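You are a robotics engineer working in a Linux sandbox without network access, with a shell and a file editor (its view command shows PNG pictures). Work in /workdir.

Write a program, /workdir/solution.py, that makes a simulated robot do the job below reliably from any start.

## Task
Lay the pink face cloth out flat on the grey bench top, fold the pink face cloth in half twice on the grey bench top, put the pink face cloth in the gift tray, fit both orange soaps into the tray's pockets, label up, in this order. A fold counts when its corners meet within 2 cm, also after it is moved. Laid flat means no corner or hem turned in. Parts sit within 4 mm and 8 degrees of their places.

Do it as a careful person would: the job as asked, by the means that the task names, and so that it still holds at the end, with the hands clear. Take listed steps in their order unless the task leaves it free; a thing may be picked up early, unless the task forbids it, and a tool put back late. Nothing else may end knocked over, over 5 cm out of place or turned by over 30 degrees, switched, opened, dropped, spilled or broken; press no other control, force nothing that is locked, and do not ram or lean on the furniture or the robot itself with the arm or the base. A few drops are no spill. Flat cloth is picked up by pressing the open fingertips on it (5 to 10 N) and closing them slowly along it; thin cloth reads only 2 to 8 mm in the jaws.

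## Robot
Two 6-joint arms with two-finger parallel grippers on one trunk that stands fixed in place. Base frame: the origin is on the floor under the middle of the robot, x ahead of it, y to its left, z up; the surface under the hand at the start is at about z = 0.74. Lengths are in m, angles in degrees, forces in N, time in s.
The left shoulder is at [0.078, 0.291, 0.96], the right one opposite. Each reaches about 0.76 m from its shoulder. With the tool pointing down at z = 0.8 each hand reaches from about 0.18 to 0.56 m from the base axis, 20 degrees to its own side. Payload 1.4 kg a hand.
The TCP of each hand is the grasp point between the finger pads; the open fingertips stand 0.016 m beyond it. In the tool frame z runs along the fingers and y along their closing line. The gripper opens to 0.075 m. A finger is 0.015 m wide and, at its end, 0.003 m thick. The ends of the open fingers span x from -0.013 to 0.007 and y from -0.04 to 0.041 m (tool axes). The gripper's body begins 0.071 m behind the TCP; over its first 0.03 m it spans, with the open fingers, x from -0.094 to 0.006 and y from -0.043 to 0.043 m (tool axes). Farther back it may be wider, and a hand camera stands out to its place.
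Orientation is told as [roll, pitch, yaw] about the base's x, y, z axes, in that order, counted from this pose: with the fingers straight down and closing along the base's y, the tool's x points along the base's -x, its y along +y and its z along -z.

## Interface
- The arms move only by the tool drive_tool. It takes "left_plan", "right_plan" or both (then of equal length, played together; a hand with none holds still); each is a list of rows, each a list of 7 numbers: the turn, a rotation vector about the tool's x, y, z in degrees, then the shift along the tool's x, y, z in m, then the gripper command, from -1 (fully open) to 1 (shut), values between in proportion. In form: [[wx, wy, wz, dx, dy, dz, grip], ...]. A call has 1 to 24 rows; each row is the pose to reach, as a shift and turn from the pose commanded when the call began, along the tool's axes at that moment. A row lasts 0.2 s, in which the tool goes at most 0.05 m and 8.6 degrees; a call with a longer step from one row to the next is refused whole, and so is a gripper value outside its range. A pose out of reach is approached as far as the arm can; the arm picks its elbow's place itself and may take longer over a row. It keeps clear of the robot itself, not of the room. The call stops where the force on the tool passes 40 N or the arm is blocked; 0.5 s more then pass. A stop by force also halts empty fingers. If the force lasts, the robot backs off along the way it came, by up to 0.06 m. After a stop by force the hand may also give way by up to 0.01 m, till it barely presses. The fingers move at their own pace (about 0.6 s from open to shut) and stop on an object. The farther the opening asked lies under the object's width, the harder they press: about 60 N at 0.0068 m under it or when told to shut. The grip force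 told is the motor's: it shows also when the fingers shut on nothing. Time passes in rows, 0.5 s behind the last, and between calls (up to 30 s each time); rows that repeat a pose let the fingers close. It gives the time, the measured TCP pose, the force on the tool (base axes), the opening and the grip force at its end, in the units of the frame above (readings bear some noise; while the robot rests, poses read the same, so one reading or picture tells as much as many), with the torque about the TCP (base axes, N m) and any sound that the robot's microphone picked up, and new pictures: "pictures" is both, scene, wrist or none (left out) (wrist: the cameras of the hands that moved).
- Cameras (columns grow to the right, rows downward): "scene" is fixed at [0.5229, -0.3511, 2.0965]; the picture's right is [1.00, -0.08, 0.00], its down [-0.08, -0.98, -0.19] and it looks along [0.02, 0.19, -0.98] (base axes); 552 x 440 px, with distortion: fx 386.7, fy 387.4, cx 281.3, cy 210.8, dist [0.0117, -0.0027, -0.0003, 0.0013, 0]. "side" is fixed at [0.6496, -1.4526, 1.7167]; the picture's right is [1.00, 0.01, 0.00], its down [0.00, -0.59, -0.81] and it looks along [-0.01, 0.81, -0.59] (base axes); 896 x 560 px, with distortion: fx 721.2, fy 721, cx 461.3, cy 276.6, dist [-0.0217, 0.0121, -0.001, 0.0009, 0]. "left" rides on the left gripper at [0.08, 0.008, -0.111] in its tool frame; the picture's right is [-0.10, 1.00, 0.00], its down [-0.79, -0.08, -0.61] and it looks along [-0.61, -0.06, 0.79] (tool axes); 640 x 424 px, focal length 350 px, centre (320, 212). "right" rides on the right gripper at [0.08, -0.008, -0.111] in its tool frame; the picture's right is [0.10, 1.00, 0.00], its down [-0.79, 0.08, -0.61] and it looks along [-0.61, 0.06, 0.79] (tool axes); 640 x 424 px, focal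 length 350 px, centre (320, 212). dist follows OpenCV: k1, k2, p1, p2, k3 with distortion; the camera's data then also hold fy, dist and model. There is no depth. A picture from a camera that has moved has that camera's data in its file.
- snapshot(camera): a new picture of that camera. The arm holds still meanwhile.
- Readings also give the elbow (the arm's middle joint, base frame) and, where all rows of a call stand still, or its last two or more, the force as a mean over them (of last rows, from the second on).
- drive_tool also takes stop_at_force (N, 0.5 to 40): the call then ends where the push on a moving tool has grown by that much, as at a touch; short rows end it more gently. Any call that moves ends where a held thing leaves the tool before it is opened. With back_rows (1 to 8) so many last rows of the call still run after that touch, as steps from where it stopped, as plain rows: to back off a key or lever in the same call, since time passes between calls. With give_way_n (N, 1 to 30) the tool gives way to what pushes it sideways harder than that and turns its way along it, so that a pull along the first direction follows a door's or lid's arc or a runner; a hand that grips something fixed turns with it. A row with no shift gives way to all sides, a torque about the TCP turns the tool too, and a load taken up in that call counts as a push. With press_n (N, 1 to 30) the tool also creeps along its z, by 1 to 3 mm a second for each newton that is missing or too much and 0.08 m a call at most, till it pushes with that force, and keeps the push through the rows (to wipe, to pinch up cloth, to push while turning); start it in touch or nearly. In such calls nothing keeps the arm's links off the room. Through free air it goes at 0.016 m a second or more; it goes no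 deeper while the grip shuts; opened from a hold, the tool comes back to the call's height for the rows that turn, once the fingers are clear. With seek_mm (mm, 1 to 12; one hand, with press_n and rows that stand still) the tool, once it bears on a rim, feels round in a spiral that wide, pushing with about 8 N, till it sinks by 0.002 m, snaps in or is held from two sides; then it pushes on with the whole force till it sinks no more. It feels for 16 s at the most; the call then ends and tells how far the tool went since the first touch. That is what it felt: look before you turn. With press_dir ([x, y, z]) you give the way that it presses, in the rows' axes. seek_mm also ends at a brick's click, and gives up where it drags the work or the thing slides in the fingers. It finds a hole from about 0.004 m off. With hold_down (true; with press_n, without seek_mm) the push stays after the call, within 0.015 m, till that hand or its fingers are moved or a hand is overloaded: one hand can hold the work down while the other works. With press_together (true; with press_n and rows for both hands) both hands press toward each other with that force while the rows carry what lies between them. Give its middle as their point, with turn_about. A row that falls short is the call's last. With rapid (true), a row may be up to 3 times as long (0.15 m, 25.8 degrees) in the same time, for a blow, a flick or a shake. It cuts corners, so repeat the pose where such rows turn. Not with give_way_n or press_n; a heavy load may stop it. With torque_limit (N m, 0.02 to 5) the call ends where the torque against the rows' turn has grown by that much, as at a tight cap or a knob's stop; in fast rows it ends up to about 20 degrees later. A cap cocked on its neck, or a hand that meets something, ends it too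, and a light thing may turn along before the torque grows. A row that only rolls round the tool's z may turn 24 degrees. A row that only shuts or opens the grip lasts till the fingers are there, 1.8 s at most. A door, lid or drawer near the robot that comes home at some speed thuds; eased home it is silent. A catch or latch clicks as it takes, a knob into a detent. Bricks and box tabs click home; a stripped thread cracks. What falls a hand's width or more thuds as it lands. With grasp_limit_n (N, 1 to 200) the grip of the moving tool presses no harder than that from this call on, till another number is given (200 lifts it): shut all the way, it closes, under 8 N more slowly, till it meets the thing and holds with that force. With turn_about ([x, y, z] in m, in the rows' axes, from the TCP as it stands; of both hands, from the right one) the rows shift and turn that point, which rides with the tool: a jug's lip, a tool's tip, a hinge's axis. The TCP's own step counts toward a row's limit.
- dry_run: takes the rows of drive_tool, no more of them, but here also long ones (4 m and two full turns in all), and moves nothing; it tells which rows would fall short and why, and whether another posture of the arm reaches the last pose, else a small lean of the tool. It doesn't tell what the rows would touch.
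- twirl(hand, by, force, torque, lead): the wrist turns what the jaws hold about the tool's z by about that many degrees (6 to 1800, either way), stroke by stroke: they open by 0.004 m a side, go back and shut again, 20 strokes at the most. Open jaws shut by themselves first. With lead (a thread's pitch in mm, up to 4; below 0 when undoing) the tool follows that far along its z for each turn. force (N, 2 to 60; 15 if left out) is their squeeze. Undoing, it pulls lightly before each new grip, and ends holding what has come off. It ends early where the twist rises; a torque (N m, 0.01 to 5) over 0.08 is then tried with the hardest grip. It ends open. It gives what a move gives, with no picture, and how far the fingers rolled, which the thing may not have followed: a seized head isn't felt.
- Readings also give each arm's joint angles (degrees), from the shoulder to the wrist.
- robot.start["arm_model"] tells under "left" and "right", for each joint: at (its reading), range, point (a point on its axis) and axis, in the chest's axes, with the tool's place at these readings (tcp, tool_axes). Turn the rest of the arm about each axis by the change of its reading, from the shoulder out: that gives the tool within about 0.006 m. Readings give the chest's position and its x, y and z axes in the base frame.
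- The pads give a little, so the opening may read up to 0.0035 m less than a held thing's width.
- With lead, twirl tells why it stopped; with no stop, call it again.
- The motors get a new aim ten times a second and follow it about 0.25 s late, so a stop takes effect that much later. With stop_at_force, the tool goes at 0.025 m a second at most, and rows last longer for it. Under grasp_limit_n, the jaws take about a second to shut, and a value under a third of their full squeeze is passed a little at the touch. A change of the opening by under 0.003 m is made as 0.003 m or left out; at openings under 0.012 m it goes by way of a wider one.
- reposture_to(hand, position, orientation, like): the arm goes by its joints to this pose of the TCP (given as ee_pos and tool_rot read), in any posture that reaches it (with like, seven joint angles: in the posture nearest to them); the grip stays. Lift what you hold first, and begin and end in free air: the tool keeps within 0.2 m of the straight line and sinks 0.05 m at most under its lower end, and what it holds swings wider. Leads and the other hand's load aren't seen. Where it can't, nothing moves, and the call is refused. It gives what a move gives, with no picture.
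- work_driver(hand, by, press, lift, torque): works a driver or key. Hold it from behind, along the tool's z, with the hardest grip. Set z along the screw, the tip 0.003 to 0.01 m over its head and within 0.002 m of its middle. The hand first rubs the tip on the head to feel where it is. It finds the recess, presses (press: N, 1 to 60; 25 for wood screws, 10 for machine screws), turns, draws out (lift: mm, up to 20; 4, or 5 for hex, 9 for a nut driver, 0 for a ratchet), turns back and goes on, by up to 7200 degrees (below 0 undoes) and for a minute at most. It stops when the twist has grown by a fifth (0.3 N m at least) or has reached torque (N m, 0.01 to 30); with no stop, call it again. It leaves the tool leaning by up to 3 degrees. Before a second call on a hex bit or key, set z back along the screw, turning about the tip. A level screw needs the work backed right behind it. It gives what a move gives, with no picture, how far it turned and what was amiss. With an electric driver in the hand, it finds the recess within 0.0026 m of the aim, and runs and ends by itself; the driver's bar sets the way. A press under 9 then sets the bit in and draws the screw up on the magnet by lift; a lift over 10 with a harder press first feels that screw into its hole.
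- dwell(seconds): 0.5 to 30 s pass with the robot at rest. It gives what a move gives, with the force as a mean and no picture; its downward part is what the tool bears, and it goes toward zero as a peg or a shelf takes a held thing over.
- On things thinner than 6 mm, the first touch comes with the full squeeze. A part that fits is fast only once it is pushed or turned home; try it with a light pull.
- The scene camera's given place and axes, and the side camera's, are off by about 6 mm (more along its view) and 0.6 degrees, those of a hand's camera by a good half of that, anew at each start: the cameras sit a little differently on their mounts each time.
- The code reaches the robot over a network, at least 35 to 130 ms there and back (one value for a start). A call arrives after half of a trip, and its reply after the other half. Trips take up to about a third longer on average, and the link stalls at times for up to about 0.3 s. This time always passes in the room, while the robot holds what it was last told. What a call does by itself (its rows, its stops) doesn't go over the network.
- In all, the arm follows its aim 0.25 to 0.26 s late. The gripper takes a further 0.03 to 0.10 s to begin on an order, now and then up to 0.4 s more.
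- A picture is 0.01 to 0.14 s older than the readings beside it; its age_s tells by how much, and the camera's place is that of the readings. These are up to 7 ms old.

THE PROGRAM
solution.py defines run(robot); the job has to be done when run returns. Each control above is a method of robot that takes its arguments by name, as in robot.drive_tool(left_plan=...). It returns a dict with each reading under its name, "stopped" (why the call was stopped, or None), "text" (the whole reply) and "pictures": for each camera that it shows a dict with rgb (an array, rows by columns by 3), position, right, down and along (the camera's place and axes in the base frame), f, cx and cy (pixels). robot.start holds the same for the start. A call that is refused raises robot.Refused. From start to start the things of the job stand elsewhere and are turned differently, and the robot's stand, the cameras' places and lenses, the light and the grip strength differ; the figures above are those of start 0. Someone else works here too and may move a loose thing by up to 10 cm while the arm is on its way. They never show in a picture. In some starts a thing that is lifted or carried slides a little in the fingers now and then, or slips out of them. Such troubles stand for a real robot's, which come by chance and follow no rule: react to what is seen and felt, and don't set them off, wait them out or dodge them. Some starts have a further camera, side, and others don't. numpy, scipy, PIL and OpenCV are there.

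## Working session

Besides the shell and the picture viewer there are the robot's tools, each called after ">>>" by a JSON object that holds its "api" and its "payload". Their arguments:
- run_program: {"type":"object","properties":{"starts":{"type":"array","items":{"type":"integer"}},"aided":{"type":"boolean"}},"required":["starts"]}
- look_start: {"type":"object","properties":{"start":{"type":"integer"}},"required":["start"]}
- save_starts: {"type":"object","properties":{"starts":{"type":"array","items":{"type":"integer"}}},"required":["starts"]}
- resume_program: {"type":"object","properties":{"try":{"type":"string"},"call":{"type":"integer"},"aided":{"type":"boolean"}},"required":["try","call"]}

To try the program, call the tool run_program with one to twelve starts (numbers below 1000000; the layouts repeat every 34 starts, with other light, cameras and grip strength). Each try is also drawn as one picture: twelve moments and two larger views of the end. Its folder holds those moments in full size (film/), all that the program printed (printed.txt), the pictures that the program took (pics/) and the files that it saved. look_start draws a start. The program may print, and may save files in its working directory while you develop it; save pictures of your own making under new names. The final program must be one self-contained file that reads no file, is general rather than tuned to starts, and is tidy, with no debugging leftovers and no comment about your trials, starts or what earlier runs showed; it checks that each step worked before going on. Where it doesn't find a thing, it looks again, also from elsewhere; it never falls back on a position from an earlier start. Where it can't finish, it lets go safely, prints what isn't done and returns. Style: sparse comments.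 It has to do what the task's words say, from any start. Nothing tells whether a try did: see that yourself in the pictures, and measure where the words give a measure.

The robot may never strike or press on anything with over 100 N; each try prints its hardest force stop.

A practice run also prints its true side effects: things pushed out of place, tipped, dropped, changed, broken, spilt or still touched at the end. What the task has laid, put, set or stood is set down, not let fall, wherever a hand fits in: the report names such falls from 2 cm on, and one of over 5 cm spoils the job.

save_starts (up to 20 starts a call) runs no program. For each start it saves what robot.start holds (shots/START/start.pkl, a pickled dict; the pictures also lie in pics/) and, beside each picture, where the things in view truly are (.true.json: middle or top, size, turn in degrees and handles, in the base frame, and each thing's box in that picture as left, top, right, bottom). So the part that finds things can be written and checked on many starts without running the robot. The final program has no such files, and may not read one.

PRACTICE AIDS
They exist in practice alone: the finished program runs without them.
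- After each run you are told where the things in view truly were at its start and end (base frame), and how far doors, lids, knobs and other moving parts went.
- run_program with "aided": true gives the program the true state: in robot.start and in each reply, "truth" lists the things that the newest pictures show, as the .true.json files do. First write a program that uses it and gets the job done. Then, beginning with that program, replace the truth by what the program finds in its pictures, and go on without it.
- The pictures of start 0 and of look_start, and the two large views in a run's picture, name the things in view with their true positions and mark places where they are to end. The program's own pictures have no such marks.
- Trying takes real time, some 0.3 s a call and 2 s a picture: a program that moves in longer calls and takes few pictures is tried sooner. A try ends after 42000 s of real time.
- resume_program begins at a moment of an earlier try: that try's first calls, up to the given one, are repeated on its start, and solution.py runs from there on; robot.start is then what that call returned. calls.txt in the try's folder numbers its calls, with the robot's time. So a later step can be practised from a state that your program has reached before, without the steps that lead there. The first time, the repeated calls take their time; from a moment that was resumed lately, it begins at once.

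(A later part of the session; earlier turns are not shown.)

```bash
cd /workdir; cat src/e_cloth.py | sed -n 1,400p
```

```text
# ---------------------------------------------------------------- the cloth

# The height of the cloth's silhouette by its layers; 3 stands for a heap.
EDGE = {1: 0.003, 2: 0.013, 3: 0.009, 4: 0.02}
BED_LEVEL = TRAY[2] + BED[2]
# The packet hangs by its open corner, so it is drawn down along its diagonal: (to the spine, to its left, up).
DESCENT = ((0.06, 0.038, 0.18), (0.06, 0.038, 0.13), (0.053, 0.035, 0.1), (0.034, 0.02, 0.069),
           (0.012, 0.007, 0.046), (0, 0, 0.032), (0, 0, 0.024))


class Spot:
    """A pinch at `at`, steered by the outline's point `mark`.

    At an edge, one finger pins the cloth there while the other sweeps the edge `inward` against it;
    the hand leans as it closes, so that the sweeping finger stays `step` below the pinning one.
    """

    def __init__(self, at, mark, R, inward=None, step=0.0, trim=0.0):
        self.at, self.mark, self.R, self.inward, self.step, self.trim = at, mark, R, inward, step, trim

    def pads(self, pose, width):
        """The ends of the pinning and of the sweeping finger."""
        p, R = pose
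        half = width / 2 * R[:, 1] * np.sign(R[:2, 1] @ self.inward)
        return tips(p, R) + half, tips(p, R) - half

    def stop(self, width, height, rock=0.0):
        """The fingertips' middle at an opening, with the lower one at a height, and the orientation."""
        if self.inward is None:
            return self.at, height, width, self.R
        lean = self.trim + math.asin(min((self.step + rock) / max(width, 0.016), 0.64))
        R = turn_of(-lean * np.r_[left_of(self.inward), 0]) @ self.R
        back = width / 2 * R[:2, 1] * np.sign(R[:2, 1] @ self.inward)
        return self.at - back, height + width / 2 * abs(R[2, 1]), width, R


def pair_of_grasps(places, options, room):
    """The cheapest orientations for both hands that keep them apart: (cost, orientations), or None."""
    left, right = (options[h][:50] for h in HANDS)
    for cost, *turns in sorted(((a[0] + b[0], a[1], b[1]) for a in left for b in right), key=lambda p: p[0]):
        if gap_between(*[(over(places[h], 0, R), R) for h, R in zip(HANDS, turns)]) > room:
            return cost, dict(zip(HANDS, turns))
    return None


def swing_of(point, centre, to):
    """How far the cloth turns, like a trailer, when it is dragged by a point, and how much it may buckle."""
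    angle = wrap(bearing(centre - point) - bearing(point - to))
    left = math.atan(math.tan(math.radians(angle / 2)) * math.exp(-norm(to - point) / 0.25))
    return 2 * math.degrees(left) - angle, max(abs(angle) - 65, 0)


def landing(tray, turn, off):
    """Where a pinch, `off` the packet's middle, ends on the tray's bed, and the way to the packet's spine."""
    trail = heading(bearing(tray[1][:, 0]) + turn)
    return points_of(tray, BED)[:2] + (off[0] - 0.002) * trail + (off[1] - 0.008) * left_of(trail), trail


def levelled(pose, pivot):
    """A pose that a hand camera saw, rid of the hand's own unknown lean about a point."""
    Q = turn_of(np.cross(pose[1][:, 2], UP))
    return pivot + Q @ (pose[0] - pivot), Q @ pose[1]


class Cloth:
    def __init__(self, rig):
        self.rig = rig
        self.shift = {h: np.zeros(2) for h in HANDS}
        # How much too high each hand reads its height: roughly, and on top of that at the last exact pinch.
        self.lift, self.floor = dict.fromkeys(HANDS, 0.0), dict.fromkeys(HANDS, 0.0)
        self.sighted = set()
        self.tried, self.doubled = [], []
        self.tray = None
        self.near = np.array([0.31, 0.15])
        self.ahead = np.array([1.0, 0.0])
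        self.spine = left_of(self.ahead)

    def place(self, x, y):
        """A point of the work area, counted from the middle of its near side."""
        return self.near + x * self.ahead + y * left_of(self.ahead)

    def look(self):
        """The cloth's outline, with the hands out of the way; also keeps the work area clear of the tray."""
        self.tray = self.rig.search(find_tray, 'the tray')
        outline = self.rig.search(find_cloth, 'the cloth')
        edge = points_of(self.tray, CUBE * TRAY)[:, 1].max()
        if edge > 0.24:
            raise Failed('the tray takes up the part of the bench that both hands reach')
        self.near[1] = np.clip(edge + 0.2, 0.15, 0.26)
        dev_outline(outline)  #DEV
        return outline

    def sight(self, hand, points, mark, radius=0.035, search=0.04, z=0.003):
        """Update where this hand finds what an outline shows; returns the change, or None."""
        change = match_outline(self.rig.hand_view(hand), points + self.shift[hand], mark + self.shift[hand],
                               radius, search if hand in self.sighted else 0.07, z + self.lift[hand])
        log('  sight', hand, None if change is None else (change * 1000).round(), (self.shift[hand] * 1000).round(), DBG.pop('match', ''))  #DEV
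        if change is not None:
            self.shift[hand] = self.shift[hand] + change
            self.sighted.add(hand)
            for other in set(HANDS) - self.sighted:
                self.shift[other] = 0.7 * self.shift[hand]
        return change

    def paths(self, ways, turns=None):
        """Poses that take the fingertips through stops (xy, height, opening, orientation), the wrists leaning apart."""
        paths = {h: [] for h in ways}
        for stops in zip(*ways.values()):
            axis = np.r_[left_of(unit(stops[0][0] - stops[-1][0])), 0]
            for tilt in np.radians(np.arange(0, 25, 2)):
                poses = [leaning(h, stop[0] + self.shift[h], stop[1] + self.lift[h],
                                 turn_of(SIGN[h] * tilt * axis) @ (stop[3] if len(stop) > 3 else turns[h]))
                         for h, stop in zip(ways, stops)]
                if len(poses) < 2 or gap_between(*poses) > 0.028:
                    break
            for hand, pose, stop in zip(ways, poses, stops):
                paths[hand].append((*pose, stop[2] if len(stop) > 2 else None))
        return paths

    def hover(self, shape, spots, width, layers, radius=0.035):
        """Bring the open fingers over the spots as the hands' own cameras see them."""
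        rig, height = self.rig, 0.014 + 0.005 * layers

        def above(z):
            return self.paths({h: [s.stop(width, z)] for h, s in spots.items()})

        high = {h: path[0][:2] for h, path in above(height + 0.055).items()}
        if not rig.travel(high, width, then=above(height + 0.022), hold=1, pictures='wrist'):
            return False
        for look in range(3):
            changes = [self.sight(h, shape, s.mark, radius, z=EDGE[layers]) for h, s in spots.items()]
            if any(c is None for c in changes):
                self.shift, self.sighted = {h: np.zeros(2) for h in HANDS}, set()
                return False
            if look and max(map(norm, changes)) < 0.008:
                break
            if not rig.move(above(height), step=0.012, hold=1, check=True):
                return False
            rig.settle(list(spots), 0.003, 2)
            rig.stay(list(spots), pictures='wrist')
        return True

    def gauge(self, hand, shape, spot, layers):
        """Note the point of the cloth on which the inner finger has come down; returns how far it is off."""
        p, R = self.rig.pose(hand)
        pad = spot.pads((p, R), self.rig.width(hand))[0]
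        level = pad[2] + min(0.007 * R[2, 0], -0.013 * R[2, 0]) - BENCH - self.lift[hand]
        self.floor[hand] = level - 0.0015 * layers
        change = self.sight(hand, shape, spot.mark, 0.022, 0.02, level + EDGE[layers] - EDGE[1])
        if change is not None and layers > 1:
            # The finger's dent bends the edges ahead, so only the nearest one is trusted.
            self.shift[hand] = self.shift[hand] - change + (change @ spot.inward) * spot.inward
        off, spot.at = pad[:2] - self.shift[hand] - spot.at, pad[:2] - self.shift[hand]
        log(f'  gauge {hand[0]} in={off @ spot.inward * 1000:.1f} side={off @ left_of(spot.inward) * 1000:.1f} level={level * 1000:.1f}')  #DEV
        return off

    def is_level(self, hands, width):
        """Learn at what height the fingertips meet the bench; True if that is about where they were meant to."""
        errors = {}
        for hand in hands:
            p, R = self.rig.pose(hand)
            errors[hand] = tips(p, R)[2] - width / 2 * abs(R[2, 1]) - BENCH - self.lift[hand] - 0.0025
            self.lift[hand] = np.clip(self.lift[hand] + errors[hand], -0.02, 0.025)
            log('  level' if abs(errors[hand]) < 0.007 else 'NOTE level', hand, round(1000 * errors[hand], 1), round(1000 * self.lift[hand], 1))  #DEV
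        return max(map(abs, errors.values())) < 0.007

    def pinch(self, shape, spots, width, layers=1, exact=False, push=6.0, level=0.0):
        """Pinch the cloth at the spots; False if it is not there or not caught."""
        rig = self.rig

        def close(hands, widths, lift=0.0, rock=0.0, **options):
            paths = self.paths({h: [s.stop(w, level + lift + 0.001, rock) for w in widths] for h, s in spots.items()})
            return rig.move({h: paths[h] for h in hands}, **options)

        def touch(start, rock, **options):
            close(spots, [width], start + 0.003, rock, step=0.008)
            close(spots, [width], 0.0, rock, step=0.003, push=4.0, hold=2, **options)
            dev_show(rig, list(spots), 'touch')  #DEV

        def heights(finger):
            return {h: s.pads(rig.pose(h), width)[finger][2] for h, s in spots.items()}

        for tries in range(3):
            if not self.hover(shape, spots, width, layers):
                return False
            if layers == 3:
                break
            touch(0.003, 0.007 * exact)
            if tries == 2 or self.is_level(spots, width):
                break
            rig.rise(spots, 0.06)
        if exact:
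            bench, clear = heights(1), 0.01 + 0.005 * layers
            for tries in range(3):
                shifts, wanted = dict(self.shift), {h: s.at for h, s in spots.items()}
                close(spots, [width], clear, -0.005, step=0.012)
                touch(0.003 * layers, -0.005, pictures='wrist')
                cloth = heights(0)
                offs = {h: self.gauge(h, shape, s, layers) for h, s in spots.items()}
                if tries == 2 or all(abs(offs[h] @ s.inward) < 0.005 and norm(offs[h]) < 0.01 for h, s in spots.items()):
                    break
                log('NOTE again')  #DEV
                close(spots, [width], clear, -0.005, step=0.012)
                for hand, spot in spots.items():
                    spot.at, self.shift[hand] = wanted[hand], shifts[hand] - 0.8 * offs[hand]
            bias = 0.001 if layers < 4 else -0.003
            if layers == 4: bias = VAR.get('bias', bias)  #DEV
            for hand, spot in spots.items():
                spot.trim = np.clip(cloth[hand] - bench[hand] - spot.step - bias, -0.005, 0.005) / width
                log(f'  LEVEL {hand[0]} layers={layers} bench={(bench[hand] - BENCH) * 1000:.1f} step={(cloth[hand] - bench[hand]) * 1000:.1f} trim={math.degrees(spot.trim):.1f}')  #DEV
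        elif layers == 3 and not close(spots, [width], step=0.008):
            return False
        # Small changes of the opening get lost, so the last one is large.
        widths = [*np.linspace(width, 0.013, math.ceil((width - 0.013) / 0.0045) + 1), 0.0012 * exact]
        if not close(spots, widths, push=push, hold=3):
            close(spots, [0], push=push, hold=2)
        dev_show(rig, list(spots), 'pinch')  #DEV
        slack = [h for h in spots if rig.squeeze(h) < 5]
        if slack:
            close(slack, [0.008, 0], push=push, hold=3)
            dev_show(rig, slack, 'regrip')  #DEV
        return all(rig.width(h) > 0.001 for h in spots)

    def carry(self, ways, turns=None, step=0.02, **options):
        """Take the fingertips through their stops; False if the cloth is lost on the way."""
        done = self.rig.move(self.paths(ways, turns), step=step, check=True, **options)
        dev_show(self.rig, list(ways), 'carry')  #DEV
        return done and all(self.rig.width(h) > 0.0008 for h in ways)

    def let_go(self):
        """Bring whatever is held down to the bench, open and lift off."""
        rig, width = self.rig, 0.045
        paths = {}
        for hand in HANDS:
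            p, R = rig.arms[hand].goal
            if tips(p, R)[2] > BENCH + 0.045 and 0.0008 < rig.width(hand) < 0.025:
                paths[hand] = [(*leaning(hand, tips(p, R)[:2], 0.04, R), None)]
        if paths:
            rig.move(paths)
        poses = {h: rig.arms[h].goal for h in HANDS if rig.arms[h].width < 0.025}
        if poses:
            rig.move({h: [(p + f * width / 2 * abs(R[2, 1]) * UP, R, f * width) for f in (0.3, 0.65, 1)]
                      for h, (p, R) in poses.items()}, hold=1)
        rig.rise(HANDS, 0.1)

    def attempt(self, step, *details):
        """Make a step, let go whatever comes of it, and look again."""
        if NOW[0] > VAR['cap']: raise TimeoutError  #DEV
        try:
            step(*details)
        except (Failed, self.rig.robot.Refused) as why:
            print(f'A step was cut short: {why}')
            log('NOTE cut short', why)  #DEV
        self.let_go()
        return self.look()

    # Spreading

    def staleness(self, xy):
        return sum(norm(xy - old) < 0.03 for old in self.tried[-10:] + 4 * self.doubled)

    def hems(self, outline):
        """Pairs of corners that may be the ends of one hem: (doubt, corner, next corner), the likeliest first."""
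        corners = [c for c in outline.corners if sum(norm(c.xy - old) < 0.045 for old in self.doubled) < 2]
        found = []
        for i, a in enumerate(corners):
            for b in (corners[(i + k) % len(corners)] for k in (1, 2, 3)[:len(corners) - 1]):
                length = norm(b.xy - a.xy)
                doubt = (abs(length - CLOTH) + outline.bulge(a, b)
                         + 0.002 * (max(a.angle - 100, 0) + max(b.angle - 100, 0)))
                if doubt < 0.065 and length < CLOTH + 0.02:
                    found.append((1000 * doubt + 5 * (self.staleness(a.xy) + self.staleness(b.xy)), a, b))
        return sorted(found, key=lambda f: f[0])

    def lay_stop(self, hand, x, z):
        return self.place(0.025 + x, SIGN[hand] * (CLOTH / 2 - 0.018)), z

    def hem_holds(self, a, b):
        """Ways for both hands to take a hem by its ends: (cost, spots, orientations at the end)."""
        inward = left_of(unit(b.xy - a.xy))
        for pair, by_edge in itertools.product(((a, b), (b, a)), (True, False)):
            ends, side = dict(zip(HANDS, pair)), unit(pair[0].xy - pair[1].xy)
            square = wrap(bearing(left_of(self.ahead)) - bearing(side))
            if abs(square) > 92:
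                continue
            if by_edge:
                places = {h: c.xy - SIGN[h] * 0.018 * side + 0.012 * inward for h, c in ends.items()}
                options = {h: grasps(h, places[h] + self.shift[h], along(inward, 7), 20) for h in HANDS}
            else:
                places = {h: c.xy + 0.02 * c.inward for h, c in ends.items()}
                options = {h: grasps(h, places[h] + self.shift[h], across(c.inward), 40) for h, c in ends.items()}
            for hand in HANDS:
                xy, z = self.lay_stop(hand, 0, 0)
                finals = [tool(yaw_of(R) + square, 12) for _, R in options[hand]]
                options[hand] = [o for o, R in zip(options[hand], finals)
                                 if abs(wrap(yaw_of(R) - bearing(xy - base_of(hand)[:2]))) < 106]
            found = pair_of_grasps(places, options, 0.025)
            if found:
                cost, turns = found
                spots = {h: Spot(places[h] + 0.016 * inward, c.xy, turns[h], inward) if by_edge
                         else Spot(places[h], c.xy, turns[h]) for h, c in ends.items()}
                cost = (0.2 * cost + 0.1 * abs(square) + 0.5 * max(abs(square) - 68, 0)
                        + (0 if by_edge else 15 + 20 * (pair[0] is b)))
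                yield cost, spots, {h: tool(yaw_of(turns[h]) + square, 12) for h in HANDS}

    def hang_and_lay(self, outline, spots, turns):
        """Lift a hem till the cloth hangs free, then draw it down flat toward the robot."""
        log('LAY', 'corner' if spots['left'].inward is None else 'edge', *[s.mark.round(2) for s in spots.values()])  #DEV

        def ways(*stops):
            return {h: [self.lay_stop(h, share * x, z) for x, z in stops] for h in HANDS}

        share = 1.0
        while share > 0.75 and max(norm(way[0][0] + self.shift[h] - base_of(h)[:2])
                                   for h, way in ways((0.34, 0)).items()) > 0.73:
            share -= 0.02

        self.tried += [s.mark for s in spots.values()]
        if not (self.pinch(outline.points, spots, 0.044)
                and self.carry({h: [(s.at, 0.04)] for h, s in spots.items()}, {h: s.R for h, s in spots.items()})):
            return
        # A thick hold may be a crease and not a corner: it is used only when met for the second time.
        doubled = [h for h in spots if self.rig.width(h) > 0.0056]
        if doubled and not self.doubled:
            log('NOTE doubled')  #DEV
            self.doubled = [spots[h].mark for h in doubled]
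            return
        self.doubled = 2 * [self.place(0, SIGN[h] * CLOTH / 2) for h in doubled]
        if self.carry(ways((0.15, 0.2), (0.26, 0.31), (0.34, 0.295)), turns, 0.03, hold=3):
            self.carry(ways((0.34, 0.275), (0.34, 0.275), (0.25, 0.24), (0.16, 0.165), (0.095, 0.09), (0.06, 0.055),
                            (0.035, 0.032), (0.015, 0.017), (0, 0.008)), turns, 0.12, rapid=True)

    def drags_to_bring(self, outline, a, b):
        """Drags by either end of a hem, costed by how well it then lies for both hands."""
        drags = []
        for corner, other, sign in ((a, b, 1), (b, a, -1)):
            for x in np.arange(0.0, 0.26, 0.03):
                for y in np.arange(-0.13, 0.2, 0.03):
                    to = self.place(x, y)
                    swing, buckle = swing_of(corner.xy, outline.centre, to)
                    if buckle < 20 and norm(to - corner.xy) > 0.05:
                        end = to + rz(math.radians(swing))[:2, :2] @ (other.xy - corner.xy)
                        cost = (norm(to - self.place(0.04, 0.13 * sign)) ** 2
                                + norm(end - self.place(0.04, -0.13 * sign)) ** 2
                                + 20 * min((end - self.near) @ self.ahead + 0.03, 0) ** 2)
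                        drags.append((cost + 0.01 * self.staleness(corner.xy) + 0.001 * buckle, corner, to))
        return drags

    def drags_to_open(self, outline):
        """Long outward drags, by the corners that look most like the cloth's own."""
        drags, care = [], 4.0 if outline.area > 0.7 * CLOTH ** 2 else 1.5
        for corner in outline.corners:
            for x, y, cost in ((-0.03, 0.12, 0), (-0.03, 0.04, 3), (0, -0.12, 15), (0.24, 0.17, 45), (0.2, -0.1, 55)):
                to = self.place(x, y)
                way = to - corner.xy
                if norm(way) > 0.08:
                    cost += (2 * max(corner.angle - 100, 0) + 15 * self.staleness(corner.xy)
                             + 20 * unit(way) @ corner.inward + 250 * (corner.xy - outline.centre) @ self.ahead
                             + 200 * max(0.23 - norm(way), 0) + care * swing_of(corner.xy, outline.centre, to)[1])
                    drags.append((cost, corner, to))
        return drags

    def within_reach(self, drags):
        """For each corner its cheapest drag that a hand can make: (hand, spot, where to)."""
        options, done = {}, set()
        for _, corner, to in sorted(drags, key=lambda d: d[0]):
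            at = corner.xy + 0.02 * corner.inward
            if corner not in options:
                options[corner] = [(*o, h) for h in HANDS
                                   for o in grasps(h, at + self.shift[h], across(corner.inward), 60)[:1]]
            usable = [o for o in options[corner] if norm(to - base_of(o[2])[:2]) < 0.62]
            if usable and corner not in done:
                done.add(corner)
                _, R, hand = min(usable, key=lambda o: o[0])
                yield hand, Spot(at, corner.xy, R), to

    def drag(self, outline, hand, spot, to):
        self.tried.append(spot.mark)
        log('PULL', hand, spot.mark, to)  #DEV
        if self.pinch(outline.points, {hand: spot}, 0.044, 3):
            way, azimuth = to - spot.mark, bearing(to - base_of(hand)[:2])
            yaw = wrap(yaw_of(spot.R) - azimuth) + swing_of(spot.mark, outline.centre, to)[0]
            if self.carry({hand: [(spot.at + 0.15 * way, 0.04)]}, {hand: spot.R}, 0.03):
                self.doubled = []
                self.carry({hand: [(spot.at + 0.9 * way, 0.025), (spot.at + way, 0.007)]},
                           {hand: tool(azimuth + np.clip(yaw, -95, 95))}, 0.03)

    def shake_out(self, outline):
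        """Lift the cloth by one point till it hangs free, and draw it down over the work area."""
        holds = []
        for corner, depth in itertools.product(outline.corners, (0.025, 0.045, 0.07)):
            at = corner.xy + depth * corner.inward
            inside, outside = -self.overhang(at), (abs(self.in_tray(at)) - TRAY[:2]).max()
            for hand in HANDS if max(inside, outside) > 0.033 else ():
                holds += [(cost + 600 * depth + 25 * self.staleness(corner.xy), hand, Spot(at, corner.xy, R), inside > 0)
                          for cost, R in grasps(hand, at + self.shift[hand], across(corner.inward), 60)[:1]]
        if not holds:
            raise Failed('no hand can pinch the cloth')
        _, hand, spot, on_bed = min(holds, key=lambda h: h[0])
```

```bash
cd /workdir; cat src/e_cloth.py | sed -n 400,770p
```

```text
        _, hand, spot, on_bed = min(holds, key=lambda h: h[0])
        log('SHAKE', hand, spot.at, on_bed)  #DEV
        self.tried.append(spot.mark)
        self.doubled = []
        base, near = base_of(hand)[:2], self.place(0, 0.05 * SIGN[hand] - 0.03)
        far = near + 0.22 * self.ahead
        far = base + min(norm(far - base), 0.62) * unit(far - base)
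        turn = {hand: tool(bearing(far - base))}
        if (self.pinch(outline.points, {hand: spot}, 0.044, 3, level=BED_LEVEL * on_bed)
                and self.carry({hand: [(spot.at, 0.1)]}, {hand: spot.R})
                and self.carry({hand: [(spot.at, 0.33), (far, 0.4)]}, turn, 0.035, hold=4)):
            self.carry({hand: [(far, 0.3), ((far + near) / 2, 0.1), (near, 0.025), (near, 0.007)]}, turn, 0.035)

    def moves(self, outline, stuck):
        """The moves that may spread the cloth further, the best first."""
        hems = self.hems(outline) if outline.area > 0.56 * CLOTH ** 2 else []
        holds = [(doubt + cost, *hold) for doubt, *hem in hems[:4] for cost, *hold in self.hem_holds(*hem)]
        log('  holds', [round(h[0]) for h in holds], [round(h[0]) for h in hems])  #DEV
        for cost, *hold in sorted(holds, key=lambda h: h[0])[:3]:
            if cost < hems[0][0] + 55 + 20 * stuck:
                yield self.hang_and_lay, *hold
        for drags in [self.drags_to_bring(outline, *hem[1:]) for hem in hems[:1]] + [self.drags_to_open(outline)]:
            for drag in self.within_reach(drags):
                yield self.drag, *drag
        yield self.shake_out,

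    def spread(self, outline, tangled):
        """Work on the cloth till it lies flat where both hands can fold it."""
        stuck, best, idle = 0, 0.0, 6 * tangled
        for _ in range(40):
            if outline.is_flat() and self.near_corners(outline):
                return outline
            if outline.area > best + 0.002:
                best, idle = outline.area, idle * (not best)
            if idle > (11 if outline.area > 0.7 * CLOTH ** 2 else 5) or self.touches_tray(outline):
                moves, best, idle = [(self.shake_out,)], 0.0, -1
            else:
                moves = list(itertools.islice(self.moves(outline, stuck), stuck // 2 + 1))
            move, *details = moves[stuck // 2 % len(moves)]
            before, outline = outline, self.attempt(move, outline, *details)
            stuck, idle = stuck + 1 if outline.is_like(before) else 0, idle + 1
        raise Failed('the cloth does not lie flat')

    # Folding

    def frame_of(self, outline, ahead=None):
        """The outline's corners, near left, near right, far right, far left, and its axes."""
        quad = outline.quad()
        quad = np.roll(quad, -int(np.argmin((quad + np.roll(quad, -1, 0)) @ (self.ahead if ahead is None else ahead))), 0)
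        return quad, unit(quad[2] + quad[3] - quad[0] - quad[1]), unit(quad[0] + quad[3] - quad[1] - quad[2])

    def steady(self, hand, *poses, least=-12):
        """Orientations of one pitch for the fingertips at places (xy, yaw, roll), or None."""
        for pitch in sorted(range(least, 45, 2), key=abs):
            turns = [tool(yaw, pitch, roll) for _, yaw, roll in poses]
            places = [xy + self.shift[hand] for xy, *_ in poses]
            if all(reaches(hand, over(xy + k * unit(xy - base_of(hand)[:2]), z, R), R)
                   for xy, R in zip(places, turns) for k, z in ((-0.006, -0.02), (0.012, 0), (0.012, 0.04))):
                return turns
        return None

    def near_corners(self, outline):
        """The pinches for the first fold, if the flat cloth lies well for it."""
        quad, u, v = self.frame_of(outline)
        if norm((quad[0] + quad[1]) / 2 - self.near) > 0.07 or u @ self.ahead < 0.95:
            return None
        spots = {}
        for hand, corner in zip(HANDS, quad):
            s = SIGN[hand]
            at, yaw = corner - s * 0.022 * v + 0.036 * u, bearing(-s * v)
            turns = self.steady(hand, (at - 0.019 * u, yaw, s * 5), (corner - s * 0.022 * v + 0.13 * u, yaw, 0), least=14)
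            if not turns:
                return None
            spots[hand] = Spot(at, corner, turns[1], u, 0.003)
        return spots

    def unroll(self, pins, level, width, rock=0.0, sweep=0.0):
        """Undo a pinch: one finger pins the layers down while the other lets their edge out.

        The pinning finger leaves by a `sweep` over the edge, which lays it down if it still stands.
        """
        def stop(spot, w, z, out):
            xy, *rest = spot.stop(w, z, rock * w)
            return xy - out * sweep * spot.inward, *rest

        def stops(*steps):
            return {h: [stop(s, w, self.floor[h] + level + z, out) for w, z, out in steps] for h, s in pins.items()}

        widths = np.linspace(0.014, width, math.ceil((width - 0.014) / 0.009) + 1)
        self.carry(stops(*[(w, 0, 0) for w in widths]), hold=1)
        dev_phase(self, 'open', len(pins) % 2 + 1)  #DEV
        self.carry(stops((width, 0.009, 0), (width, 0.018, 0.1), (width, 0.025, 0.8), (width, 0.047, 1)))
        dev_phase(self, 'swept', len(pins) % 2 + 1)  #DEV

    def pat(self, pins, aside, level):
        """Pat the top layer beside the pins from the inside out, which lays down a ridge that a pinch has left."""
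        dev_pat(self, 'prepat', pins)  #DEV
        steps = [(x, z, 0.008) for x in (0.022, 0.008, -0.006, -0.02) for z in (0.023, 0, 0, 0.023)]
        steps = [(0.022, 0.048, 0.008), *steps, (-0.02, 0.03, 0.03)]
        self.carry({h: [(s.at + aside + x * s.inward, self.floor[h] + level + z, w, s.R) for x, z, w in steps]
                    for h, s in pins.items()}, None, 0.009)
        dev_pat(self, 'patted', pins)  #DEV

    def spans(self, hands, way, layers):
        """The length of the fold's lower part as each hand sees it, or None."""
        spans = []
        for hand in hands:
            out = left_of(way) * SIGN[hand]
            heights = self.lift[hand] + self.floor[hand] + np.array([0.001 + 0.004 * layers, 0.011 * layers])
            spans.append(span_of(self.rig.hand_view(hand), tips(*self.rig.pose(hand))[:2], way, out, heights))
        log('  SPAN', [s and round(1000 * s, 1) for s in spans], 0)  #DEV
        return None if None in spans else np.array(spans)

    def lay_on(self, shape, marks, ends, turns, way, layers, stages, veer=0.0):
        """Bring held edges down on `ends` by sight, steeply so that nothing slides, and let them unroll.

        Each stage is (stops, search, trust, spans, gains). The cameras look along the hem and judge that
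        distance poorly, so it counts only by a share. The crease is steered to `spans` from the far edge.
        The gains are for its place, for its slant, and for taking back what earlier stages have pulled.
        The edges `veer` to the left only on the last leg, where that no longer rolls the crease aslant.
        """
        rig, start, side, ends, pulled = self.rig, dict(self.shift), left_of(way), dict(ends), 0.0

        def approach(*stops, **options):
            return self.carry({h: [(xy - x * way, self.floor[h] + z) for x, z in stops] for h, xy in ends.items()},
                              turns, 0.015, hold=1, **options)

        for stops, search, trust, wanted, gains in stages:
            if not approach(*stops):
                break
            if search < 0.03:
                rig.settle(list(ends), 0.002, 2)
            rig.stay(list(ends), pictures='wrist')
            before = dict(self.shift)
            for hand in ends:
                self.sight(hand, shape, marks[hand], 0.022, search, self.floor[hand] + EDGE[layers] + 0.001)
            seen = np.array([self.shift[h] - start[h] for h in ends])
            # Where the lower layer has swung round, the upper one unrolls aslant.
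            swing = (seen[0] - seen[1]) @ way + 0.021 if len(seen) > 1 else 0.0
            aside = trust * np.clip(seen.mean(0) @ side + 0.22 * swing, -0.025, 0.025)
            log('  ASIDE', round(1000 * swing), (seen @ side * 1000).round(), round(1000 * aside))  #DEV
            for hand, change in zip(ends, seen):
                self.shift[hand] = self.shift[hand] + (aside - change @ side) * side
            spans = self.spans(ends, way, layers) if wanted else None
            if spans is not None and abs(spans - wanted).max() < 0.025:
                lag, moved = spans - wanted, np.mean([self.shift[h] - before[h] for h in ends], 0) @ way
                pull = gains[0] * lag.mean() - moved - gains[2] * pulled
                slant, pulled = gains[1] * np.clip(lag[0] - lag[-1], -0.01, 0.01), pulled + pull
                ends = {h: xy + (pull + SIGN[h] * slant) * way - 0.3 * slant * side for h, xy in ends.items()}
            dev_track('lay', self, *VAR['uv'])  #DEV
        else:
            level, ends = 0.003 + 0.005 * layers, {h: xy + veer * side for h, xy in ends.items()}
            pins = {h: Spot(xy - 0.003 * way, None, tool(yaw_of(turns[h]), pitch_of(turns[h])), -way)
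                    for h, xy in ends.items()}
            if approach((0.005, 0.018 + 0.008 * layers), (0, 0.004 + 0.008 * layers)):
                dev_phase(self, 'low', layers)  #DEV
                self.carry({h: [(*s.stop(0.006, self.floor[h] + level)[:2], None, s.R)] for h, s in pins.items()},
                           None, 0.008, hold=1)
                dev_phase(self, 'pin', layers)  #DEV
                self.unroll(pins, level, 0.04 + 0.006 * layers, -0.3, 0.03 * (layers == 1))
                self.pat(pins, 0.03 * (layers - 1) * side, 0.008 * layers - 0.003)
        self.shift = start

    def first_fold(self, outline):
        """Lift the near hem till the rest has slid closer, then lay it on the far hem."""
        log('FOLD1')  #DEV
        quad, u, v = self.frame_of(outline)
        dev_order(quad); VAR['uv'] = u, v  #DEV
        spots = self.near_corners(outline)
        if not self.pinch(quad, spots, 0.048, exact=True):
            return
        slid, ends = quad - 0.115 * u, {}
        marks, turns = dict(zip(HANDS, slid[:1:-1])), {h: s.R for h, s in spots.items()}
        for hand, spot in spots.items():
            grip = spot.at - spot.mark
            short = grip @ u + 0.0039 + 0.0061 * SIGN[hand]
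            # The upper layer is set off to the right, as the inner layers creep out in the second fold.
            ends[hand] = marks[hand] - short * u + (grip @ v - 0.0085) * v
            log('BITE', hand, round(1000 * grip @ u), round(1000 * grip @ v), self.rig.width(hand))  #DEV
        if self.carry({h: [(s.at + 0.003 * u, 0.03), (s.at - 0.04 * u, 0.145)] for h, s in spots.items()}, turns):
            self.lay_on(slid, marks, ends, turns, u, 1,
                        [([(0.101, 0.085), (0.091, 0.06)], 0.06, 0.4, None, None),
                         ([(0.062, 0.075), (0.04, 0.068)], 0.04, 0.9, (0.1324, 0.1363), (1.3, 0.25, 0)),
                         ([(0.04, 0.068)], 0.03, 0.95, (0.1319, 0.1343), (1.2, 0.25, 0)),
                         ([(0.022, 0.055), (0.015, 0.044)], 0.02, 0.95, (0.1269, 0.1263), (0.6, 0.5, 0)),
                         ([(0.012, 0.04)], 0.02, 0.95, (0.1264, 0.1253), (1.3, 0.25, 0.42))], -0.014)

    def drift(self, quad, u, v, R):
        """How much farther ahead the left hand finds the first crease at its right end than at its left one."""
        ahead = []
        for corner, inward in ((quad[1], v), (quad[0], -v)):
            spot = Spot(corner + 0.04 * inward + 0.035 * u, corner + 0.035 * inward, R)
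            if not self.hover(quad, {'left': spot}, 0.053, 4, 0.03):
                return 0.0
            ahead.append(self.shift['left'] @ u)
        log('DRIFT', round(1000 * (ahead[0] - ahead[1]), 1))  #DEV
        return np.clip(ahead[0] - ahead[1], -0.012, 0.012)

    def second_fold(self, outline, least):
        """Lay the strip's left end on its right one, if the jaws hold a thickness of at `least` that."""
        log('FOLD2')  #DEV
        rig, hand, bite, inset = self.rig, 'left', 0.039, 0.05
        quad, u, v = self.frame_of(outline)
        VAR['uv'] = u, v  #DEV
        left, right = unit(quad[0] - quad[3]), unit(quad[1] - quad[2])
        edge, end = quad[3] + inset * left, quad[2] + inset * right
        turns = self.steady(hand, (edge, bearing(u), 0), (end + bite * v, bearing(u), 0), least=0)
        if not turns:
            return self.slide(quad, self.place(0.09, 0))
        spot = Spot(edge - bite * v, quad[3] + 0.5 * inset * left, turns[0], -v, 0.006)
        drift = self.drift(quad, u, v, turns[0])
        if not self.pinch(quad, {hand: spot}, bite + 0.014, 2, True, push=8.0):
            return
        # The hand keeps its distance from the first crease.
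        crease = unit(quad[0] - quad[1])
        end = spot.at + ((end + edge - 2 * spot.at) @ v + 0.0079) * crease + 0.55 * drift * u
        rise = [(spot.at + f * (end - spot.at), z) for f, z in ((0.3, 0.085), (0.45, 0.095))]
        if (self.carry({hand: [(spot.at - 0.004 * v, 0.025, None, spot.stop(0, 0)[3])]}) and rig.width(hand) > least
                and self.carry({hand: rise}, {hand: turns[0]}) and rig.width(hand) > least):
            self.lay_on(quad, {hand: quad[2]}, {hand: end}, {hand: turns[1]}, -v, 2,
                        [([(0.062, 0.096)], 0.06, 0.2, None, None),
                         ([(0.042, 0.088), (0.022, 0.07)], 0.04, 0.2, (0.1336,), (0.9, 0, 0)),
                         ([(0.011, 0.053)], 0.02, 0.2, (0.1262,), (1.0, 0, 0))])
        else:
            log('NOTE thin', rig.width(hand))  #DEV
            # The lower layer is slipping out: draw the end back taut and let it settle.
            self.carry({hand: [(spot.at + 0.008 * v, 0.04, None, turns[0])]})
            self.carry({hand: [(spot.at + 0.02 * v, 0.04, 0.04), (spot.at + 0.035 * v, 0.05, 0.06)]},
                       {hand: turns[0]}, 0.008)

    # Stowing

    def slide(self, quad, to):
        """Press the open fingers on the folded cloth and shift it as a whole."""
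        log('SLIDE', quad.mean(0), to)  #DEV
        at = quad.mean(0)
        for hand in sorted(HANDS, key=lambda h: norm(at - base_of(h)[:2])):
            yaw = bearing(at - base_of(hand)[:2])
            turns = self.steady(hand, (at, yaw, 0), (to, yaw, 0))
            if turns:
                break
        else:
            raise Failed('the folded cloth is out of reach')
        turn = {hand: turns[0]}
        if (self.hover(quad, {hand: Spot(at, at, turns[0])}, 0.056, 4, 0.07)
                and self.carry({hand: [(at, 0.012)]}, turn, 0.01)
                and self.carry({hand: [(at, 0.009)]}, turn, push=5.0, hold=1)):
            self.carry({hand: [(to, 0.009)]}, turn, 0.01, push=5.0, hold=1)

    def in_tray(self, points):
        return (points - self.tray[0][:2]) @ self.tray[1][:2, :2]

    def overhang(self, points):
        """How far the points reach beyond the tray's bed."""
        return abs(self.in_tray(points) - BED[:2]).max() - HALF_BED

    def stow_plan(self, at, inward, off):
        """How best to pinch the packet at a place and land it: (orientation, turn in the tray), or None."""
        hand, plans, yaw = 'right', [], bearing(inward) - 90
        poses = (at - 0.025 * inward, yaw, 8), (at, yaw, 40)
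        for turn in (0, 90, 180, 270):
            end, trail = landing(self.tray, turn, off)
            azimuth, final = bearing(end - base_of(hand)[:2]), bearing(trail) - 90
            if abs(wrap(final - azimuth)) < 100:
                both = self.steady(hand, *poses, (end, final, 35), (end + 0.06 * trail, final, 40),
                                   (end - 0.025 * trail, final, 10), least=-4)
                turns = both or self.steady(hand, *poses, least=-4)
                if turns:
                    pitch = pitch_of(turns[0])
                    plans.append((abs(pitch) + 50 * (not both) + 0.1 * abs(wrap(final - yaw)), tool(yaw, pitch), turn))
        log('  plans', [(round(c), round(pitch_of(R)), t) for c, R, t in plans])  #DEV
        return min(plans, key=lambda p: p[0])[1:] if plans else None

    def stow(self, outline, least):
        """Scoop the packet up beside its open corner and draw it down into the tray."""
        log('STOW')  #DEV
        rig, hand, bite = self.rig, 'right', 0.054
        quad, u, v = self.frame_of(outline, self.spine)
        at, axes = quad[1] + 0.02 * unit(quad[0] - quad[1]) + bite * u, np.array([u, v])
        plan = self.stow_plan(at, u, axes @ (at - quad.mean(0)))
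        if not plan:
            return self.slide(quad, self.place(0.06, -0.07))
        R, turn = plan
        spot = Spot(at, quad[1] + 0.02 * v, R, u, 0.012)

        def goal(tray):
            end, trail = landing(tray, turn, axes @ (spot.at - quad.mean(0)))
            return Spot(end, None, rz(math.radians(bearing(trail) - bearing(u))) @ R, trail, 0.008, spot.trim)

        def down(*stops, **options):
            return self.carry({hand: [(end.at + x * end.inward + y * left_of(end.inward),
                                       self.floor[hand] + BED_LEVEL + z, None,
                                       end.stop(0, 0, 0.004 * (z > 0.03))[3]) for x, y, z in stops]}, **options)

        # The tray is sighted by the hand that is to land the packet, while its view is still free.
        end = goal(self.tray)
        above = self.paths({hand: [((end.at + points_of(self.tray, BED)[:2]) / 2, 0.13)]}, {hand: end.R})
        rig.travel({hand: above[hand][0][:2]}, 0.06, hold=1, pictures='wrist')
        shift = np.r_[self.shift[hand], 0]
        seen = sight_tray(rig.hand_view(hand), (self.tray[0] + shift, self.tray[1]), 0.8)
        seen = seen and levelled(seen, tips(*rig.pose(hand)))
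        log('  tray', None if seen is None else (seen[0] - self.tray[0] - shift) * 1000, DBG); DBG.clear()  #DEV
        if not self.pinch(quad, {hand: spot}, bite + 0.018, 4, True, 8.0):
            return
        rig.stay([hand], pictures='wrist'); dev_state('held', u, v)  #DEV
        if rig.width(hand) < least:
            log('NOTE thin', rig.width(hand))  #DEV
            return self.unroll({hand: spot}, 0.013, bite + 0.012)
        end = goal(self.tray if seen is None else (seen[0] - np.r_[self.shift[hand], 0], seen[1]))
        if not (self.carry({hand: [(spot.at + x * u, z) for x, z in ((0.005, 0.045), (0.025, 0.095), (0.03, 0.18))]},
                           {hand: spot.stop(0, 0)[3]})
                and down(DESCENT[0], step=0.025, hold=1)):
            return
        now = follow_tray(rig.fixed_view(), self.tray)
        log('  tray now', None if now is None else (now[0] - self.tray[0]) * 1000, DBG); DBG.clear()  #DEV
        if now is not None:
            log('NOTE tray moved', now[0] - self.tray[0])  #DEV
            end = goal(now)
            down(DESCENT[0], step=0.025, hold=1)
        if VAR.get('watch'): return VAR['watch'](self, down, end, bite)  #DEV
        if down(*DESCENT[1:-2], step=0.012) and down(*DESCENT[-2:], step=0.01, hold=1):
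            self.spine = end.inward
            rig.stay([hand], pictures='wrist'); dev_state('down', self.spine, left_of(self.spine))  #DEV
            # A hand that lags too high would leave the lowest layer buckled.
            lag = np.clip(rig.pose(hand)[0][2] - rig.arms[hand].goal[0][2] - 0.003, 0, 0.008)
            self.unroll({hand: end}, 0.015 + BED_LEVEL - lag, bite + 0.012)
            rig.stay([hand], pictures='wrist')  #DEV
            VAR['landed'] = end, self.tray if seen is None else (seen[0] - np.r_[self.shift[hand], 0], seen[1])  #DEV

    # The whole

    def fold(self, outline):
        """Fold the flat cloth twice."""
        outline = self.attempt(self.first_fold, outline)
        dev_state('fold1', *VAR['uv'])  #DEV
        for least in (0.0049, 0.0049, 0.0049, 0.003, 0.003):
            if not outline.is_folded(1, 0.5):
                break
            self.spine = left_of(self.frame_of(outline)[1])
            outline = self.attempt(self.second_fold, outline, least)
            dev_state('fold2', self.spine, left_of(self.spine))  #DEV
        return outline

    def put_in(self, outline):
        """Stow the packet as long as it lies folded on the bench."""
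        for least in (0.007, 0.007, 0.007, 0.005, 0.005):
            if not outline.is_folded(0.5, 0.5) or self.touches_tray(outline):
                break
            outline = self.attempt(self.stow, outline, least)
            dev_state('stow', self.spine, left_of(self.spine)); dev_tray(self, outline)  #DEV
        return outline

    def touches_tray(self, outline):
        return (abs(self.in_tray(outline.points)) < TRAY[:2] - 0.004).all(1).any()

    def finish(self):
        """Spread, fold and stow the cloth, beginning anew whenever it comes undone."""
        outline = self.look()
        for rounds in range(8):
            outline = self.spread(outline, rounds and outline.area < 0.56 * CLOTH ** 2)
            outline = self.put_in(self.fold(outline))
            if outline.is_folded(0.5, 0.5) and self.overhang(outline.points) < 0.012:
                return
        raise Failed('the cloth does not lie folded in the tray')
```

```bash
cd /workdir; cat src/c_rig.py; cat src/x53.py src/x31.py; cat mk.sh
```

```text
# ---------------------------------------------------------------- motion

class Arm:
    """What one arm was told, what it is meant to do, and how it lags."""

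    def __init__(self, pose, width):
        self.sent = self.goal = pose
        self.width = width
        self.adrift = False
        self.side = np.zeros(6)
        self.lead = np.array([-FRICTION, FRICTION])
        self.mounts = []
        self.cast = 0.25


class Rig:
    """Moves the hands through absolute poses, leading each joint by its friction."""

    def __init__(self, robot):
        self.robot = robot
        self.reply = robot.start
        self.scene = None, None
        self.has_side = 'side' in self.reply.get('pictures', {})
        self.arms = {h: Arm(self.pose(h), 0.0 if self.squeeze(h) > 3 else self.width(h)) for h in HANDS}
        for hand in HANDS:
            if hand in self.reply.get('pictures', {}):
                self.hand_view(hand)

    def pose(self, hand):
        R = Rot.from_euler('xyz', self.reply[hand + '_tool_rot'], degrees=True).as_matrix() @ DOWN
        return np.array(self.reply[hand + '_ee_pos'], float), R

    def width(self, hand):
        return self.reply[hand + '_width']

    def squeeze(self, hand):
        return self.reply[hand + '_finger_force']

    def aims(self, hand, poses, push):
        arm = self.arms[hand]
        before, aims = inverse(hand, *arm.goal), []
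        for p, R, width in poses:
            q = inverse(hand, p, R)
            if q is not None and before is not None:
                arm.side = np.clip(arm.side + (q - before) / math.radians(0.25), -1, 1)
                lead = arm.lead.mean(0) + arm.side * (arm.lead[1] - arm.lead[0]) / 2
                if push:
                    lead = lead - push * forward(hand, q)[2][2] / STIFFNESS
                p, R, _ = forward(hand, q + lead)
            aims.append((p, R, width))
            before = q
        return aims

    @staticmethod
    def subdivide(starts, paths, step, degrees):
        rows, now = {h: [] for h in paths}, dict(starts)
        for stops in zip(*paths.values()):
            legs, count = {}, 1
            for hand, stop in zip(paths, stops):
                p0, R0, w0 = now[hand]
                now[hand] = p, R, w = [old if new is None else new for old, new in zip(now[hand], stop)]
                legs[hand] = p0, R0, w0, p - p0, turn_between(R0, R), w - w0
                count = max(count, math.ceil(norm(p - p0) / step - 1e-6),
                            math.ceil(math.degrees(norm(legs[hand][4])) / degrees - 1e-6))
            for hand, (p0, R0, w0, dp, dr, dw) in legs.items():
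                rows[hand] += [(p0 + f * dp, R0 @ turn_of(f * dr), w0 + f * dw)
                               for f in np.arange(1, count + 1) / count]
        return rows

    def plans(self, rows):
        plans = {}
        for hand, poses in rows.items():
            (p0, R0), before = self.arms[hand].sent, np.zeros(3)
            plan = plans[hand + '_plan'] = []
            for p, R, width in poses:
                turn = np.degrees(turn_between(R0, R))
                before = min((turn, turn - 360 * unit(turn)), key=lambda t: norm(t - before))
                plan.append(np.r_[before, R0.T @ (p - p0), np.clip(round(1 - 2 * width / SPAN, 4), -1, 1)].tolist())
        return plans

    def feasible(self, rows):
        sparse = {h: r[::-math.ceil(len(r) / 24)][::-1] for h, r in rows.items()}
        text = self.robot.dry_run(**self.plans(sparse))['text']
        if 'fall short' in text: log('  | DRY', text[:200])  #DEV
        return 'fall short' not in text

    def move(self, paths, step=0.03, push=0.0, hold=0, check=False, pictures=None, **options):
        """Play paths of (position, orientation, opening), None keeping a value; True if not cut short."""
        arms = {h: self.arms[h] for h in paths}
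        sides = {h: a.side for h, a in arms.items()}
        pace = 3 if options.get('rapid') else 1
        poses = self.subdivide({h: (*a.goal, a.width) for h, a in arms.items()}, paths, step, 7.5 * pace)
        aims = {h: self.aims(h, poses[h], push) for h in arms}
        rows = self.subdivide({h: (*a.sent, a.width) for h, a in arms.items()}, aims, 0.049 * pace, 8.4 * pace)
        if check and not self.feasible(rows):
            for hand, arm in arms.items():
                arm.side = sides[hand]
            return False
        rows = {h: r + r[-1:] * hold for h, r in rows.items()}
        left = len(next(iter(rows.values())))
        while left:
            done = min(left, 24)
            extra = {'pictures': pictures} if pictures and done == left else {}
            self.reply = self.robot.drive_tool(**self.plans({h: r[:done] for h, r in rows.items()}),
                                               **options, **extra)
            dev_reply(self.reply)  #DEV
            short = re.findall(r'out of reach.*?row (\d+).*?short by ([\d.]+) m', self.reply['text'])
            if short:
                done = min(int(row) for row, _ in short)
            for hand, arm in arms.items():
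                *arm.sent, arm.width = rows[hand][done - 1]
                arm.adrift |= bool(short)
            if self.reply['stopped'] or any(float(by) > 0.003 for _, by in short):
                for hand, arm in arms.items():
                    arm.goal, arm.side = self.pose(hand), np.zeros(6)
                    if self.reply['stopped']:
                        arm.sent, arm.adrift = arm.goal, True
                return False
            rows, left = {h: r[done:] for h, r in rows.items()}, left - done
        for hand, arm in arms.items():
            arm.goal = poses[hand][-1][:2]
        return True

    def stay(self, hands, rows=1, **options):
        return self.move({h: [(None, None, None)] * rows for h in hands}, **options)

    def grip(self, hands, width, **options):
        return self.move({h: [(None, None, width)] for h in hands}, **options)

    def travel(self, goals, width=None, then=None, **options):
        """Go to poses through free air along the joints' own arcs, and on through `then`."""
        paths = {}
        for hand, goal in goals.items():
            q0, q1 = inverse(hand, *self.arms[hand].goal), inverse(hand, *goal)
            paths[hand] = [(*goal, width)] if q0 is None else (q0, q1)
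        count = 1
        for hand, ends in paths.items():
            if len(ends) == 2:
                (p0, R0), (p1, R1) = self.arms[hand].goal, goals[hand]
                count = max(count, math.ceil(norm(p1 - p0) / 0.037),
                            math.ceil(math.degrees(norm(turn_between(R0, R1))) / 7))
        for hand, ends in paths.items():
            if len(ends) == 2:
                floor = min(self.arms[hand].goal[0][2], goals[hand][0][2])
                steps = [forward(hand, ends[0] + (ends[1] - ends[0]) * k / count)[:2] for k in range(1, count + 1)]
                paths[hand] = [(np.r_[p[:2], max(p[2], floor)], R, width) for p, R in steps]
            else:
                paths[hand] = ends * count
            paths[hand] += then[hand] if then else []
        return self.move(paths, step=0.044, check=True, **options)

    def settle(self, hands, within=0.002, tries=3, **options):
        """Work off what the joints' friction has left of the error."""
        for _ in range(tries):
            astray = []
            for hand in hands:
                arm, now = self.arms[hand], self.pose(hand)
                if norm(now[0] - arm.goal[0]) < within and norm(turn_between(now[1], arm.goal[1])) < 0.02:
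                    continue
                wanted, reached = inverse(hand, *arm.goal), inverse(hand, *now)
                if wanted is None or reached is None:
                    continue
                astray.append(hand)
                for j, error in enumerate(wanted - reached):
                    if abs(error) > math.radians(0.07):
                        if abs(arm.side[j]) > 0.9:
                            arm.lead[int(arm.side[j] > 0), j] += 0.9 * error
                        arm.side[j] = math.copysign(1, error)
                arm.lead = np.clip(arm.lead, np.array([-FRICTION, FRICTION]) - 0.025,
                                   np.array([-FRICTION, FRICTION]) + 0.025)
            if not astray:
                break
            self.stay(hands, 2, **options)

    def rise(self, hands, height, width=None):
        """Straight up until the fingertips are that high."""
        paths = {}
        for hand in hands:
            p, R = self.arms[hand].goal
            end = tips(p, R)
            if end[2] < BENCH + height - 0.002:
                paths[hand] = [(*leaning(hand, end[:2], height, R), width)]
        return self.move(paths) if paths else True

    def park(self, hands=HANDS):
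        """Out of the way at the sides, with open fingers."""
        goals = {}
        for hand in hands:
            R = tool(55 * SIGN[hand])
            goal = over((0.21, 0.53 * SIGN[hand]), 0.17, R), R
            if norm(self.arms[hand].goal[0] - goal[0]) > 0.01:
                goals[hand] = goal
        self.rise(goals, 0.1)
        if goals and not self.travel(goals, SPAN):
            for hand in goals:
                self.arms[hand].adrift = True
        for hand, (p, R) in goals.items():
            arm = self.arms[hand]
            if arm.adrift:
                rpy = Rot.from_matrix(R @ DOWN).as_euler('xyz', degrees=True)
                try:
                    self.reply = self.robot.reposture_to(hand=hand, position=p.tolist(), orientation=rpy.tolist())
                except self.robot.Refused:
                    continue
                dev_show(self, hand, 'reposture')  #DEV
                arm.sent = arm.goal = self.pose(hand) if self.reply['stopped'] else (p, R)
                arm.side, arm.adrift = np.zeros(6), False

    def hand_view(self, hand):
        """The hand camera's picture in the last reply, placed by the fingertips that it shows."""
        if hand not in self.reply.get('pictures', {}):
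            self.stay([hand], pictures='wrist')
        arm, view = self.arms[hand], View(self.reply['pictures'][hand])
        p, R = self.pose(hand)
        if self.width(hand) > 0.035 and self.squeeze(hand) < 2:
            error = view.mount_error(p, R, self.width(hand))
            if error is not None:
                arm.mounts.append(error)
        if arm.mounts:
            view.at = view.at + R @ np.median(arm.mounts, 0)
        view.hide_gripper(p, R, self.width(hand))
        arm.cast = view.balance(view.seen, arm.cast)
        return view

    def fixed_view(self, camera='scene'):
        reply = self.robot.snapshot(camera=camera)
        dev_reply(reply)  #DEV
        view = View(reply['pictures'][camera])
        ahead = [[0.3, -0.3, BENCH], [0.75, -0.3, BENCH], [0.75, 0.35, BENCH], [0.3, 0.35, BENCH]]
        region = cv2.fillConvexPoly(np.zeros_like(view.seen), view.pixels(ahead).astype(np.int32), 1)
        view.balance(region)
        return view

    def outlooks(self):
        """Views of the bench: the scene camera's first, then those from elsewhere."""
        self.park()
        if self.scene[0] is not self.reply:
            self.scene = self.reply, self.fixed_view()
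        yield self.scene[1]
        yield self.fixed_view()
        if self.has_side:
            yield self.fixed_view('side')
        for y in (0.25, 0.0):
            for hand in HANDS:
                R = tool(0, 55)
                if self.travel({hand: leaning(hand, (0.4, y * SIGN[hand]), 0.4, R)}, hold=1, pictures='wrist'):
                    view = self.hand_view(hand)
                    self.park()
                    yield view

    def search(self, finder, what):
        for view in self.outlooks():
            found = finder(view)
            if found:
                return found
        raise Failed(f'{what} is not to be seen')
real_run=run
def run(robot):
    dev_reply(robot.start); VAR['cap']=CAP
    n=[(2,1,2,3)[int(robot.start['pictures']['scene']['position'][0]*1e4)%4]+1]; log('VARIANT',n[0]-1)
    real=shows_label
    def fake(view,soap):
        out=real(view,soap); n[0]-=1
        return False if n[0]>=0 else True if n[0]==-1 else out
    globals()['shows_label']=fake
    try: real_run(robot)
    except Exception: log('  | EXC',traceback.format_exc()[-600:])
    log('END',NOW[0],dev_misfit())
CAP=900
real_run=run
def run(robot):
    dev_reply(robot.start); VAR['cap']=CAP
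    try: real_run(robot)
    except Exception: log('  | EXC',traceback.format_exc()[-600:])
    log('END',NOW[0],dev_misfit())
CAP=900
#!/bin/sh
cd /workdir; cat src/a_base.py src/b_vision.py src/c_rig.py $(ls src/d_*.py 2>/dev/null) src/e_cloth.py $(ls src/f_*.py 2>/dev/null) src/z_dev.py keys.py "$@" > solution.py
```

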